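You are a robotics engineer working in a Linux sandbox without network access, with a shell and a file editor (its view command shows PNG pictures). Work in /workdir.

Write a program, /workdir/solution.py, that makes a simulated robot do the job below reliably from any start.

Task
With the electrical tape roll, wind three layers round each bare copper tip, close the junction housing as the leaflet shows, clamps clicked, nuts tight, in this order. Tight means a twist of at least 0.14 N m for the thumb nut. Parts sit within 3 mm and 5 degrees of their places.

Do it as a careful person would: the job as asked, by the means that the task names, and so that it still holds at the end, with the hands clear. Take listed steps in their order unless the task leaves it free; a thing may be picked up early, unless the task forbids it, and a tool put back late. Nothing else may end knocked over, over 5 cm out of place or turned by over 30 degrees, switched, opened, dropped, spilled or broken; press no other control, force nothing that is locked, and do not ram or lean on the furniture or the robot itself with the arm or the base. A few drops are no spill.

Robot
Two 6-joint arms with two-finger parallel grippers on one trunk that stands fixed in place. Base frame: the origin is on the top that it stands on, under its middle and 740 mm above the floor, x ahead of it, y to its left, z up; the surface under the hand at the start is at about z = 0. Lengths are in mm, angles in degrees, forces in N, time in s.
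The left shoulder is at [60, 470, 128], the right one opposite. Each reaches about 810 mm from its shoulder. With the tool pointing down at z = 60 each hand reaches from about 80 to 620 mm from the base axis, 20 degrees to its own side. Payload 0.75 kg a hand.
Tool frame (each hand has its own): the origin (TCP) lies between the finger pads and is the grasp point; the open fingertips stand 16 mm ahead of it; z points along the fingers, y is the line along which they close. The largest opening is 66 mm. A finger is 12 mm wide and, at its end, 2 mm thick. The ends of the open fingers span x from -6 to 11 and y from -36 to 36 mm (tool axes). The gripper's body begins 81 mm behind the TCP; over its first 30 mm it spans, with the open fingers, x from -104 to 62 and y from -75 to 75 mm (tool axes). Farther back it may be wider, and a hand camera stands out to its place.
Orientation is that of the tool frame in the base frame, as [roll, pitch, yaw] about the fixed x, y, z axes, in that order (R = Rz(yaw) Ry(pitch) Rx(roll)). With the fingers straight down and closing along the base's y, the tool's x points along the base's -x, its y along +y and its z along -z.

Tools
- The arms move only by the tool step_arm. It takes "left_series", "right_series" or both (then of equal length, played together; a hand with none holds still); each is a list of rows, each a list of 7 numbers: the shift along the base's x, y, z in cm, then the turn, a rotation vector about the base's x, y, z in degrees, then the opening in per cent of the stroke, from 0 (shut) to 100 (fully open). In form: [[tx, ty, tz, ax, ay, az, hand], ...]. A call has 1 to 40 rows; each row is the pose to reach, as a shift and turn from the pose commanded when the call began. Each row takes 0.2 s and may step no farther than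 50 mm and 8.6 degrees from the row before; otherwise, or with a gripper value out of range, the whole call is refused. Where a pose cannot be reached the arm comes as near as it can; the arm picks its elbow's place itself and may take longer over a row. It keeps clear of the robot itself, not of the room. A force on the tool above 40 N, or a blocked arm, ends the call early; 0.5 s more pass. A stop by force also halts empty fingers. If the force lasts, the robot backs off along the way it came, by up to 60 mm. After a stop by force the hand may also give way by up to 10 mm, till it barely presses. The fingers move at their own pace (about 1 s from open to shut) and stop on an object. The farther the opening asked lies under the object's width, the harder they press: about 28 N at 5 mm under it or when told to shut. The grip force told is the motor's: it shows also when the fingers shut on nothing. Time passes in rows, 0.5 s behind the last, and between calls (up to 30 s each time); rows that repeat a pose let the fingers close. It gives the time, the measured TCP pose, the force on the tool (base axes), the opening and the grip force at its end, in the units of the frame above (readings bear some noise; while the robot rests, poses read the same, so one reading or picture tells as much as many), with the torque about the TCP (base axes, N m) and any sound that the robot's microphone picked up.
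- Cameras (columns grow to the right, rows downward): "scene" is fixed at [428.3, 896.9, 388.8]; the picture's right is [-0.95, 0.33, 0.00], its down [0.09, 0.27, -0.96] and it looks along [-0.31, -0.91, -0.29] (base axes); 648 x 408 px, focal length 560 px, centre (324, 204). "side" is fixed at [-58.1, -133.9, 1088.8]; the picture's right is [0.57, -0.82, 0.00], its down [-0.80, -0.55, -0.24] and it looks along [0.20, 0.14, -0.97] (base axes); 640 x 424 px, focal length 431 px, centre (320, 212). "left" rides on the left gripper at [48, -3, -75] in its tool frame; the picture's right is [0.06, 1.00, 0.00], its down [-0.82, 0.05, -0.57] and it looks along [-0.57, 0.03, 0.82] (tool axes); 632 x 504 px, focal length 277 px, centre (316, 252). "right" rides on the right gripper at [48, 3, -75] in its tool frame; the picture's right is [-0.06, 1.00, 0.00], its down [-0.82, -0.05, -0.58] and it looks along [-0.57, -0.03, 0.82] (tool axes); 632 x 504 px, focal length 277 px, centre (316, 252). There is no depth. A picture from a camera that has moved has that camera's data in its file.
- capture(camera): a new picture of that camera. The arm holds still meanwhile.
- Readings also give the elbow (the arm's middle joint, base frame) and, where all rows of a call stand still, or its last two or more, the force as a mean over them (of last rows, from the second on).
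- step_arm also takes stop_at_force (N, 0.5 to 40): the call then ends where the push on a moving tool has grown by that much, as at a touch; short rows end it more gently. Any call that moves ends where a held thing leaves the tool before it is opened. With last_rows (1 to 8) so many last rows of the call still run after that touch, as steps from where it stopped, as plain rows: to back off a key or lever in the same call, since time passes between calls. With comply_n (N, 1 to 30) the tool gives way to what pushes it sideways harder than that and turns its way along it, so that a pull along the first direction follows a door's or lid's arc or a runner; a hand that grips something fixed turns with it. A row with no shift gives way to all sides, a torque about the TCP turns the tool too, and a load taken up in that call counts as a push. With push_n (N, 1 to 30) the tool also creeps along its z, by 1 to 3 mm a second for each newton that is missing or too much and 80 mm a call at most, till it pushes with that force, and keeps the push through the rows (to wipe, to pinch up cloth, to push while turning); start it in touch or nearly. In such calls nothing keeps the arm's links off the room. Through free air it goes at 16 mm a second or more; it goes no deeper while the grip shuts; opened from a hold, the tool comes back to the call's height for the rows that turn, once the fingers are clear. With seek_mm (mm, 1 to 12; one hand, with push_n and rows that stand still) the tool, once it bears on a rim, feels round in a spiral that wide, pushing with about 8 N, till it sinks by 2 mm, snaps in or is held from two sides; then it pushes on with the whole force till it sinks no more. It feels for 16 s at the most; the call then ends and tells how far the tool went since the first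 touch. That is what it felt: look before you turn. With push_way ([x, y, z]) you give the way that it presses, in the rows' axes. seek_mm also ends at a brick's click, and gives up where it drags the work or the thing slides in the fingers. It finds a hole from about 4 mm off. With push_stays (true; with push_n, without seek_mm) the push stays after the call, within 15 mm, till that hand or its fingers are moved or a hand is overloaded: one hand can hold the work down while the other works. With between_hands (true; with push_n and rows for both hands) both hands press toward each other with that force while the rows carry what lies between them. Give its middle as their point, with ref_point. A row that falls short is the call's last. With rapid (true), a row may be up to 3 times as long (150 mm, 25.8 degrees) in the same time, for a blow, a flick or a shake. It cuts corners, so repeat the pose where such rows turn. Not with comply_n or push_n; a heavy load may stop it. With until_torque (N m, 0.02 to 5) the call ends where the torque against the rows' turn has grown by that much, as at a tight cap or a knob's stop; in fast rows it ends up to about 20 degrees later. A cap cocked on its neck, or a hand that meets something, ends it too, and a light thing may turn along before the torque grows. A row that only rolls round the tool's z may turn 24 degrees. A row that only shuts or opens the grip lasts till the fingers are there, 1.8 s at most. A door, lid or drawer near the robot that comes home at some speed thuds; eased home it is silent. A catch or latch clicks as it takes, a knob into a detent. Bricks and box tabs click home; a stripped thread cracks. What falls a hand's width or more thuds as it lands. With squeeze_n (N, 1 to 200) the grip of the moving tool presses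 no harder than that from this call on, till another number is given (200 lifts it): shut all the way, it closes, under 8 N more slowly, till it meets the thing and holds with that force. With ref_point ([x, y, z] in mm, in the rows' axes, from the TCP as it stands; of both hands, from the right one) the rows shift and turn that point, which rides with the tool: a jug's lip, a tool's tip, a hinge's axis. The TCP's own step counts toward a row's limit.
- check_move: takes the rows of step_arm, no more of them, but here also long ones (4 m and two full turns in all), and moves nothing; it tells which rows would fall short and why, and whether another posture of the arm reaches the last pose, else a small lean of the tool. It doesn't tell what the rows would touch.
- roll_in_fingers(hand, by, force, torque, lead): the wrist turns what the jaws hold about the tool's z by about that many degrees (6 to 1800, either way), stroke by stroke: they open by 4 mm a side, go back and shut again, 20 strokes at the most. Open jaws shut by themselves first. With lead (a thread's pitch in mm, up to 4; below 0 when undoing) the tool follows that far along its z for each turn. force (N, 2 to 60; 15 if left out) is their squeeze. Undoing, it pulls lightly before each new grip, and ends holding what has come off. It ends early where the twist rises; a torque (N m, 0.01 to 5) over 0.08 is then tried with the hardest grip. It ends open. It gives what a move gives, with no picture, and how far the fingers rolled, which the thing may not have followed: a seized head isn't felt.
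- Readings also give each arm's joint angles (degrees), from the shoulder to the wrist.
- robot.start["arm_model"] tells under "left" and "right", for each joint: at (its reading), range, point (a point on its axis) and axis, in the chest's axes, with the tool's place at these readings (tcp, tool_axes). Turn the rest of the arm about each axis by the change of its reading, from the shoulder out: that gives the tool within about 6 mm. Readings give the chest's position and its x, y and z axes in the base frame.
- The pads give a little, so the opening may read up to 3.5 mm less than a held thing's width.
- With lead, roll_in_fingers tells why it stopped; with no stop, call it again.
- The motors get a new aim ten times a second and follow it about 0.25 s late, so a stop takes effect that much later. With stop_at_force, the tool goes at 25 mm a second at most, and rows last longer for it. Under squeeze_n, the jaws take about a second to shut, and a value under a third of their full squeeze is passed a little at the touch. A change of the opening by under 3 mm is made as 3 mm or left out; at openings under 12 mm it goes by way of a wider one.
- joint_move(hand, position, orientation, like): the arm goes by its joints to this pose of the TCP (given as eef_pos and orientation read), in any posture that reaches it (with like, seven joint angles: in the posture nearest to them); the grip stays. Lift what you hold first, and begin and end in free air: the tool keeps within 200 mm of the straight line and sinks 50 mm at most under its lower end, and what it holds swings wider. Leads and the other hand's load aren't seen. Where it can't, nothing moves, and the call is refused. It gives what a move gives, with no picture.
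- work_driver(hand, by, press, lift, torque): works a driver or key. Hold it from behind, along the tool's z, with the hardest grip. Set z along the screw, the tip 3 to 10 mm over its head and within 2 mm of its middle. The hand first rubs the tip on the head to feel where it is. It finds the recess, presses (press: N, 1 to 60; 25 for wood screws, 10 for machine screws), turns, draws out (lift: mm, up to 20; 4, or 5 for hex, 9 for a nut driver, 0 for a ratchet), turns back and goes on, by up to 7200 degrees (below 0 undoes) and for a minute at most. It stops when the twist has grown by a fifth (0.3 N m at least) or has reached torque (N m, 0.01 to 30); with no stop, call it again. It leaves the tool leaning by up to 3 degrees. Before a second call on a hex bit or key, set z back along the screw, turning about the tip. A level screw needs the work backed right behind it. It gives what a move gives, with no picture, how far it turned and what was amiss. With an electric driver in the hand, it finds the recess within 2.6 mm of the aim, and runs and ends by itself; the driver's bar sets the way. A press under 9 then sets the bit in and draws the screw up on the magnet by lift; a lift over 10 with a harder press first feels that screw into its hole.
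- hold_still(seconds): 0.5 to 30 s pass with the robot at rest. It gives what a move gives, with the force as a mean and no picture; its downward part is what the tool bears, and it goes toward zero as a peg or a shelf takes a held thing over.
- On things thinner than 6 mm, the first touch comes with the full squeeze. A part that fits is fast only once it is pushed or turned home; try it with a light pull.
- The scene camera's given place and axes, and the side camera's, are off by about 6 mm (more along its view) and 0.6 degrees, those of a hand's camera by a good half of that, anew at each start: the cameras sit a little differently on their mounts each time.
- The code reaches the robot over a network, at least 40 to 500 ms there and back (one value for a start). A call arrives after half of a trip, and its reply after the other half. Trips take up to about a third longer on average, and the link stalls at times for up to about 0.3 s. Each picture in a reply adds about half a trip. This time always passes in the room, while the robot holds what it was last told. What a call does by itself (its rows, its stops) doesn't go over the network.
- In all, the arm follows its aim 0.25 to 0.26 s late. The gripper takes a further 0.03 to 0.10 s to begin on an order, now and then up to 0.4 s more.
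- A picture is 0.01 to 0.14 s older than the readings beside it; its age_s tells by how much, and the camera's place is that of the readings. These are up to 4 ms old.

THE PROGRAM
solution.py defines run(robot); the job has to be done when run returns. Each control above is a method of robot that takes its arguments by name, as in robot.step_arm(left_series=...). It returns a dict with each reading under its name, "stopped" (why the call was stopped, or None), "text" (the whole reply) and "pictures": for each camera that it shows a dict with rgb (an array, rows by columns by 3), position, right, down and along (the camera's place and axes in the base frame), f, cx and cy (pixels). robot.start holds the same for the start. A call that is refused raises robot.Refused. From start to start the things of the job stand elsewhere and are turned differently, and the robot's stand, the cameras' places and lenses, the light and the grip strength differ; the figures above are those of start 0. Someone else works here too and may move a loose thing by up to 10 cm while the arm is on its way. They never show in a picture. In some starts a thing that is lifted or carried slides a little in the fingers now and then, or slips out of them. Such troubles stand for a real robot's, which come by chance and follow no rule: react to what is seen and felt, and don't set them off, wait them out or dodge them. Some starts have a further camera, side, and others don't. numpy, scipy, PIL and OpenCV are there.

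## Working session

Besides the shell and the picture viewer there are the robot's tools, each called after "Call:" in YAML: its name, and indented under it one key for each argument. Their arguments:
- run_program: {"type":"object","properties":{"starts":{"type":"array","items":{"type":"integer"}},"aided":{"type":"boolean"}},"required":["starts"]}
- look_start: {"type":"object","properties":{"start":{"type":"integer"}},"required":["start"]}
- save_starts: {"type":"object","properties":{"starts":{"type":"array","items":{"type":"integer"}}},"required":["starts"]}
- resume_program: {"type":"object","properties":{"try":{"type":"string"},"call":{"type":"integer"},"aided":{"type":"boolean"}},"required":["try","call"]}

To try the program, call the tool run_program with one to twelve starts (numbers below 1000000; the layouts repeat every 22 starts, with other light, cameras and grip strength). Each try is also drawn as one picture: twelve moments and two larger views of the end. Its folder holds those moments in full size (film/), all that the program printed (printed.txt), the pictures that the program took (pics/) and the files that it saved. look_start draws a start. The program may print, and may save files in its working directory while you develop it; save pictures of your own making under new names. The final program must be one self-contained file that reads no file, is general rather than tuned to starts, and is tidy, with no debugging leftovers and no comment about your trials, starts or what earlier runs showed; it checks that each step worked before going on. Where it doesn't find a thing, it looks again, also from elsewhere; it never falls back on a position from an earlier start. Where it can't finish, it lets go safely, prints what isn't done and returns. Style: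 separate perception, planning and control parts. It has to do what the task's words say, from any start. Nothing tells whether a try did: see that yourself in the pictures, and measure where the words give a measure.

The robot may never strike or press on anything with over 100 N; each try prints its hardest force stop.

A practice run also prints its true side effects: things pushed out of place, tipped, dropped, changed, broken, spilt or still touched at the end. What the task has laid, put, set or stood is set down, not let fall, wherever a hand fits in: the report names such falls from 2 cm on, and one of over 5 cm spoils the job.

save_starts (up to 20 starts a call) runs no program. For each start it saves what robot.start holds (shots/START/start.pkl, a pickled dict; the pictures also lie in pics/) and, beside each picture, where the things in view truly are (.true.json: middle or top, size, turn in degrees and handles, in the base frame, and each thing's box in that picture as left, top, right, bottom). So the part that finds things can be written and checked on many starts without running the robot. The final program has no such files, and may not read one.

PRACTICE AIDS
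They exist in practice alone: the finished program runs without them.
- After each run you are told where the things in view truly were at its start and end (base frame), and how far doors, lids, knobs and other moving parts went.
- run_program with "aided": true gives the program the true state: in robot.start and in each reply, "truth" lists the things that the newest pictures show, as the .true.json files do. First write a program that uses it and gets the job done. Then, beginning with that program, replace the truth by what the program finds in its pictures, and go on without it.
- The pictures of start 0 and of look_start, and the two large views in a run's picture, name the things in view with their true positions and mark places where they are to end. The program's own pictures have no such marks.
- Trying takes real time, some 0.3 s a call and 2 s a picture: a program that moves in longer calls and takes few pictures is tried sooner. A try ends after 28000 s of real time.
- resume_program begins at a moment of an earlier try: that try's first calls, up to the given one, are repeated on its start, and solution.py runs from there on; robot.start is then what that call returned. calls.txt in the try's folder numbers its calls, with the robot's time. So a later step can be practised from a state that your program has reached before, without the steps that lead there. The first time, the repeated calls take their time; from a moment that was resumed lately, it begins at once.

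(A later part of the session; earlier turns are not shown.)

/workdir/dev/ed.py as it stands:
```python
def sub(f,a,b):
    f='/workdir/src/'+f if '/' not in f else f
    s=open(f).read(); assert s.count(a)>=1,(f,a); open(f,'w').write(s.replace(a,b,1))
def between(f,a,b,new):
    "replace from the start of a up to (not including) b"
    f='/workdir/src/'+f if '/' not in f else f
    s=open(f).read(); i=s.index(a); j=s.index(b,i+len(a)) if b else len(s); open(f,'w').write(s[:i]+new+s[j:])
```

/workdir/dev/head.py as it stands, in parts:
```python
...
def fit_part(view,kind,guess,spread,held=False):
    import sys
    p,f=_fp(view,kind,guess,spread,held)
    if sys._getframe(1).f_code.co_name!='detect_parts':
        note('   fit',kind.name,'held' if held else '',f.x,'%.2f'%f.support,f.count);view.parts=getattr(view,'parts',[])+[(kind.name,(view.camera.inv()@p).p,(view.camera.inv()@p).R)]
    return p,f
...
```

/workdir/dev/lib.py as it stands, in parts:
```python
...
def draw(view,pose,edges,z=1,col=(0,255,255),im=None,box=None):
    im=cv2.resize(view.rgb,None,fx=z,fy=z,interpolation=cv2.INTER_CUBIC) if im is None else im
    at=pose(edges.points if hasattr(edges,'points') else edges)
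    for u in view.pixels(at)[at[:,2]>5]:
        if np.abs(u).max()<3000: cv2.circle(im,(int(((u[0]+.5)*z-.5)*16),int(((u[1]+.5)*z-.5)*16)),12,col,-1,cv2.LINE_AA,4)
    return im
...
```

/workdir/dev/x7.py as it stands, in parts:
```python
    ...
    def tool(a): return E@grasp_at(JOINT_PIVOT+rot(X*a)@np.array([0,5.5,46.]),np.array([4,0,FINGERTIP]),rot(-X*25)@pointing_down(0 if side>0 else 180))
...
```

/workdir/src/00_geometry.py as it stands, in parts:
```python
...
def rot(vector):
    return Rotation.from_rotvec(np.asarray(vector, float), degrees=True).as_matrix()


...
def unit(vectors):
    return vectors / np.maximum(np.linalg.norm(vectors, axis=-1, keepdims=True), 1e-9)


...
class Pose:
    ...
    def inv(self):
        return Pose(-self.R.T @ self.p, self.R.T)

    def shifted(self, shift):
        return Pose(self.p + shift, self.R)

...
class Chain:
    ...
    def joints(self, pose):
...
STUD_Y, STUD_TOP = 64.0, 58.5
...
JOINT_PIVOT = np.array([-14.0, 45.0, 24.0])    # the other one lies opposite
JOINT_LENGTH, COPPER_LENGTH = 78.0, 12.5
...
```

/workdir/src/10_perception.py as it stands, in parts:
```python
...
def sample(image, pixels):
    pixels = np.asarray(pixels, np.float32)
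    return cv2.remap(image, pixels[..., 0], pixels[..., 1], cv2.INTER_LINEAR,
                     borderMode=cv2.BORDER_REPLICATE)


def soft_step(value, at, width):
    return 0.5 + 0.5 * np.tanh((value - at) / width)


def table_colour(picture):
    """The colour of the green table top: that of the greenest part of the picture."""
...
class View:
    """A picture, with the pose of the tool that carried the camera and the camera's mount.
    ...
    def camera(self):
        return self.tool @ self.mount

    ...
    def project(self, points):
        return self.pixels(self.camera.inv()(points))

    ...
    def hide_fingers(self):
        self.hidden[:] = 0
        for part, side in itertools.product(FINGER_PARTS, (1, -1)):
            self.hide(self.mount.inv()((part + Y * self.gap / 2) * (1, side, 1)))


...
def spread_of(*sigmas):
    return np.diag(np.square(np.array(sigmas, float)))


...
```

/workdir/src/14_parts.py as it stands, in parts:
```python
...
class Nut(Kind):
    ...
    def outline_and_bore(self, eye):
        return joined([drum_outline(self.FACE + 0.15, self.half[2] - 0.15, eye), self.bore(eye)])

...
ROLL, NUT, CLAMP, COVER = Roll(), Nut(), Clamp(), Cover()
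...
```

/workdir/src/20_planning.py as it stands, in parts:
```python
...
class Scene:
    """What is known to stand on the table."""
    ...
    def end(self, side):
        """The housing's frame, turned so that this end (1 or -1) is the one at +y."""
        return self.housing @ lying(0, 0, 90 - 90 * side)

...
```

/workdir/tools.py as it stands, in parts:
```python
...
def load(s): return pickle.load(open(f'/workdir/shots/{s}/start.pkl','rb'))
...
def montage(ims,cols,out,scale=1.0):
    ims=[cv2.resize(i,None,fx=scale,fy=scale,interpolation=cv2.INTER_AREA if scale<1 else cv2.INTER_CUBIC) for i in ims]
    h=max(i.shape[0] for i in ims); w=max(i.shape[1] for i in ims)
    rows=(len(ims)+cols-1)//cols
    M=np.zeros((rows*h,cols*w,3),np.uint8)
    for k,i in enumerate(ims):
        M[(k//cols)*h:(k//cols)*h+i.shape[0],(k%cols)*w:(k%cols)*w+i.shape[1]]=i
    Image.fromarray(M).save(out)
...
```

View /workdir/pics/a.png

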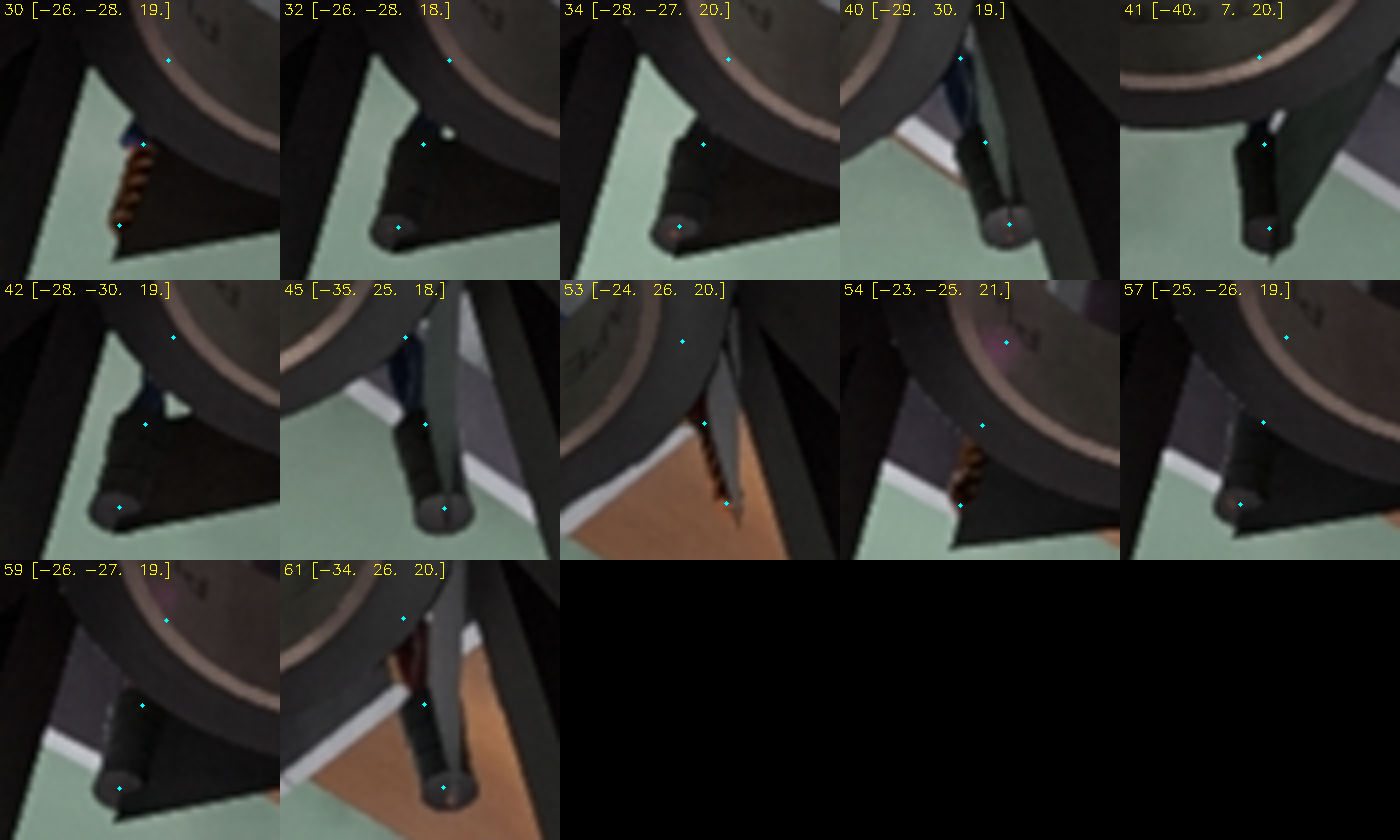

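```bash
cd /workdir && cat > src/16_joints.py <<'E'


# ---- The wire joints. `end` is the housing's frame, turned so that the joint lies at +y.

def joint_pixels(view, end, angle, lengths, offsets):
    """Pixels along a joint that is bent by this angle, a row for each offset from its axis."""
    axis = end.R @ rot(X * angle) @ Z
    points = end(JOINT_PIVOT) + np.outer(lengths, axis)
    aside = unit(np.cross(axis, points.mean(0) - view.camera.p))
    return view.project(points + np.outer(offsets, aside)[:, None])


def bare_copper(view, end):
    """How bare the lower, middle and upper part of an upright tip look; black tape is below 1."""
    pixels = joint_pixels(view, end, 0, JOINT_LENGTH - np.linspace(COPPER_LENGTH - 1.5, 2.5, 18),
                          np.linspace(-2, 2, 9))
    bare = (view.colour[..., 0] - view.colour[..., 2]) / 10 + np.maximum(view.grey - 50, 0) / 40
    bare = sample(bare, pixels).reshape(9, 3, -1).mean(2)
    return min((bare[first:first + 5].mean(0) for first in range(5)), key=sum)


def joint_angle(view, end):
    """By what angle a joint is bent, from its red or blue twist; None if it is not seen."""
    logs = np.log(view.colour + 8)
    colours = soft_step(view.redness, 0.6, 0.15), soft_step(logs[..., 2] - logs[..., 0], 0.5, 0.15)
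    angles, scores = np.arange(-20, 101, 4), []
    for angle in angles:
        pixels = joint_pixels(view, end, angle, np.linspace(25, 62, 30), np.linspace(-4, 4, 17))
        scores.append(max(np.convolve(sample(colour, pixels).mean(1), np.ones(9) / 9, "valid").max()
                          for colour in colours))
    scores = np.array(scores)
    return angles[scores > 0.9 * scores.max()].mean() if scores.max() > 0.5 else None
E
cat >> dev/lib.py <<'E'
def some(run,idx=None,tags=None):
    D=pickle.load(open(glob.glob(f'/workdir/runs/{run}*/log.pkl')[0],'rb'))
    def dec(d):
        if isinstance(d['rgb'],bytes): d['rgb']=cv2.imdecode(np.frombuffer(d['rgb'],np.uint8),1)
        return d
    if 'table' not in D[0]: T={h:np.median([table_colour(d) for d in D if d['hand']==h][:30] or [np.ones(3)],axis=0) for h in('left','right')}
    for i,d in enumerate(D):
        if (idx is None or i in idx) and (tags is None or d['tag'] in tags):
            d=dec(dict(d));v=View(d,d['table'] if 'table' in d else T[d['hand']],Pose(*d['tool']),Pose(*d['mount']),d['gap'],d['q']);v.hide_fingers();v.d=d;v.i=i;v.tag=d['tag'];v.hand=d['hand'];yield v
E
cat > /tmp/a.py <<'E'
exec(open('/workdir/dev/lib.py').read())
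for v in some('009',list(range(27,50))+list(range(50,62))):
    sc=Scene(Pose(*v.d['H']));side=-1 if v.i<50 else 1
    E=sc.end(side);loc=v.tool.inv()(E(JOINT_PIVOT+Z*65))
    if loc[0]<-15: print(v.i,loc,bare_copper(v,E))
for run in('008','009','011','012','013'):
  k=0
  for v in some(run,tags=('bent','sight_housing')):
    sc=Scene(Pose(*v.d['H']))
    print(run,v.i,v.tag,[joint_angle(v,sc.end(s)) for s in(1,-1)])
    k+=v.tag=='bent'
    if k==2: break
E
python /tmp/a.py; grep -n -B3 -A6 "heard" runs/013_start24/trace.txt | cut -c1-200
```

```text
30 [-25.66 -27.67  19.95] [1.67 1.75 1.53]
32 [-26.36 -28.01  18.66] [-0.03  0.01  0.07]
34 [-27.52 -27.18  20.13] [-0.04 -0.05 -0.04]
40 [-29.12  30.02  19.15] [-0.25 -0.21 -0.06]
41 [-40.27   7.28  20.88] [-0.04 -0.08 -0.01]
42 [-27.72 -30.07  19.92] [-0.01  0.01  0.05]
45 [-35.29  25.46  18.92] [-0.38 -0.36 -0.28]
53 [-23.52  26.46  20.57] [0.42 0.79 1.8 ]
54 [-22.91 -25.19  21.05] [0.22 1.07 0.82]
57 [-24.78 -25.73  19.77] [-0.08 -0.12 -0.15]
59 [-26.43 -26.61  19.83] [-0.04 -0.17 -0.17]
61 [-33.77  25.52  20.5 ] [-0.24 -0.27 -0.23]
008 24 bent [np.float64(92.0), np.float64(0.0)]
008 27 bent [np.float64(84.0), np.float64(90.0)]
009 63 sight_housing [np.float64(-2.0), np.float64(0.0)]
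009 64 sight_housing [np.float64(0.0), np.float64(0.0)]
009 65 bent [np.float64(92.0), np.float64(0.0)]
009 66 sight_housing [np.float64(90.0), np.float64(-2.0)]
009 67 sight_housing [np.float64(88.0), np.float64(-2.0)]
009 68 bent [np.float64(86.0), np.float64(90.0)]
011 68 sight_housing [np.float64(2.0), np.float64(2.0)]
011 69 sight_housing [np.float64(2.0), np.float64(0.0)]
011 70 bent [np.float64(92.0), np.float64(0.0)]
011 71 sight_housing [np.float64(84.0), np.float64(67.0)]
011 72 sight_housing [np.float64(86.0), np.float64(0.0)]
011 73 bent [np.float64(84.0), np.float64(92.0)]
012 22 sight_housing [np.float64(0.0), np.float64(0.0)]
012 23 sight_housing [np.float64(0.0), np.float64(-2.0)]
012 24 bent [np.float64(92.0), np.float64(0.0)]
012 25 sight_housing [np.float64(90.0), np.float64(-2.0)]
012 26 sight_housing [np.float64(88.0), np.float64(0.0)]
012 27 bent [np.float64(88.0), np.float64(90.0)]
013 22 sight_housing [np.float64(0.0), np.float64(0.0)]
013 23 sight_housing [np.float64(0.0), np.float64(-2.0)]
013 24 bent [np.float64(90.0), np.float64(0.0)]
013 25 sight_housing [np.float64(88.0), np.float64(-2.0)]
013 26 sight_housing [np.float64(88.0), np.float64(0.0)]
013 27 bent [np.float64(86.0), np.float64(90.0)]
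109-   housing [-0.16 -0.49  0.17  0.24  0.1  -0.02] 0.90 110
110-on [-0.1  0.6  1.1  0.5  0.   0. ] [171.8  20.7  35.9] F [-0.6 -1.3  3.4] M [-0.02  0.05  0.01] gap 39.7
111-pressed [ 0.1  0.6  1.1  0.7 -0.2  0. ] [] [172.   20.7  35.9] F [-0.1 -1.9  3.6] M [0.03 0.01 0.  ] gap 39.7
112:  >> 374.9 r heard: snap
113-pressed [-0.1  3.1 -5.   2.3 -0.1 -0. ] ['snap'] [171.8  22.9  29.9] F [ 0.1 -1.   3.4] M [-0.04  0.24  0.01] gap 39.7
114-#54 r look_at_held [171.8  22.9  29.9] t 375.7
115-   fit lead clamp held [-0.1 -2.3  2.8 -3.8  0.9  0. ] 0.69 101
116-   fit lead clamp held [ 0.  -3.6  5.1 -2.1  1.6  0.6] 0.84 117
117-   housing [ 0.13  0.23 -0.09  0.09  0.05  0.04] 0.73 77
118-#55 r after [177.9  23.4  69.1] t 379.0
--
146-   fit lead clamp held [ 0.1  0.2  0.   1.5 -0.1 -0.1] 0.80 103
147-   housing [-0.24 -0.    0.02 -0.25  0.02  0.04] 0.72 227
148-on [ 0.4  0.8  1.4  0.5  0.1 -0.3] [ 174.3 -216.    34.6] F [ -4.6 -11.6  17.3] M [-0.14  0.05 -0.12] gap 39.7
149:  >> 481.3 r heard: snap
150-pressed [ 0.1  1.7 -1.9  1.1 -0.1 -0. ] ['snap'] [ 174.  -215.2   31.3] F [ 0.5  0.1 -0.3] M [-0.04 -0.26 -0.14] gap 39.7
151-#66 r look_at_held [ 174.  -215.2   31.3] t 482.1
152-   fit lead clamp held [-0.2 -0.5  2.2  1.4  0.  -0.3] 0.85 109
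153-   fit lead clamp held [-0.2 -1.4  2.4  1.3 -0.  -0.7] 0.85 109
154-   housing [-1.97  0.63 -0.21  0.26 -1.2  -0.57] 0.73 249
155-#67 r after [ 171.6 -214.5   73.8] t 486.5
```

```bash
cd /workdir && python - <<'E'
exec(open('dev/ed.py').read())
sub('16_joints.py','/ 10 + np.maximum(view.grey - 50, 0) / 40','/ 6 + np.maximum(view.grey - 50, 0) / 25')
E
grep -A1 "r back" runs/013_start24/trace.txt | grep -v "^--" | cut -c1-110 | paste - - | cut -c1-160 | head -n 7; cat > /tmp/a.py <<'E'
exec(open('/workdir/dev/lib.py').read())
ims=[]
for v in some('013',tags=('back',)):
    sc=Scene(Pose(*v.d['H']));side=1 if v.i<90 else -1;k=v.i-(79 if side>0 else 92)
    top=sc.end(side)@Pose((0,STUD_Y,STUD_TOP+8));g=top.shifted(-Z*(1.2+k*.8))
    o=[]
    for held in(False,True):
        P,f=fit_part(v,NUT,g,spread_of(1.2,1.2,2,.7,.7,.1),held);o.append('%s %.2f %d'%(top.inv()(P.p),f.support,f.count))
    print(v.i,*o)
    c=v.camera.inv()@P;im=draw(v,c,NUT.outline_and_bore(c.inv().p),3);u=(v.project(P.p)*3).astype(int);ims.append(im[u[1]-140:u[1]+140,u[0]-140:u[0]+140])
montage(ims,5,'pics/a.png')
E
python /tmp/a.py
```

```text
#80 r back [171.2 -33.   73.9] t 609.2	[([180.0, -36.0, 65.0], 0, 83.0, [57.0, 73.0], None), ([51.0, -204.0, 8.0], 0, 160.0, [0.0, 16.0], None)]
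#81 r back [171.  -34.6  77.2] t 627.1	[([180.0, -36.0, 64.0], 0, 132.0, [56.0, 72.0], None), ([51.0, -204.0, 8.0], 0, 160.0, [0.0, 16.0], None)]
#82 r back [172.6 -34.1  77. ] t 644.4	[([180.0, -36.0, 63.0], 0, -170.0, [55.0, 71.0], None), ([51.0, -204.0, 8.0], 0, 160.0, [0.0, 16.0], None)]
#83 r back [170.8 -33.5  77. ] t 660.9	[([180.0, -36.0, 63.0], 0, -99.0, [55.0, 71.0], None), ([51.0, -204.0, 8.0], 0, 160.0, [0.0, 16.0], None)]
#84 r back [171.5 -35.7  74.6] t 677.3	[([180.0, -36.0, 62.0], 0, -52.0, [54.0, 70.0], None), ([51.0, -204.0, 8.0], 0, 160.0, [0.0, 16.0], None)]
#85 r back [170.6 -32.3  74.7] t 692.8	[([180.0, -36.0, 61.0], 0, 3.0, [53.0, 69.0], None), ([51.0, -204.0, 8.0], 0, 160.0, [0.0, 16.0], None)]
#86 r back [172.9 -35.5  72.6] t 710.7	[([180.0, -36.0, 60.0], 0, 82.0, [52.0, 68.0], None), ([51.0, -204.0, 8.0], 0, 160.0, [0.0, 16.0], None)]
80 [ 0.3   0.36 -0.57] 0.40 32 [-0.6  -0.4  -2.45] 0.70 63
81 [ 0.08  0.14 -1.85] 0.39 31 [-0.4  -0.36 -3.03] 0.76 68
82 [ 0.01  0.22 -2.53] 0.33 26 [-0.69 -0.37 -4.11] 0.58 52
83 [-0.04  0.4  -3.2 ] 0.36 29 [-0.83 -0.45 -5.16] 0.58 52
84 [ 0.5   0.15 -3.76] 0.39 31 [-0.56 -0.53 -5.86] 0.69 62
85 [-0.09  0.35 -5.  ] 0.20 16 [-0.88 -0.42 -6.56] 0.51 46
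86 [-0.15 -0.08 -6.4 ] 0.28 22 [-0.86 -0.59 -7.68] 0.53 48
93 [-0.78 -0.01  0.51] 0.42 34 [ 0.81  0.86 -2.39] 0.54 49
94 [-0.72  0.08 -0.34] 0.49 38 [ 0.78  1.05 -3.32] 0.53 48
95 [-0.58  0.27 -1.25] 0.39 31 [ 0.65  1.01 -3.54] 0.49 44
96 [-0.45  0.19 -2.18] 0.47 38 [ 0.76  0.9  -4.52] 0.50 45
97 [-0.84  0.4  -2.66] 0.41 33 [ 0.97  1.32 -5.97] 0.52 47
98 [-0.75  0.17 -3.19] 0.41 33 [ 1.04  1.12 -6.55] 0.58 52
99 [-0.4   0.49 -5.02] 0.34 27 [ 1.05  1.13 -7.62] 0.38 34
```

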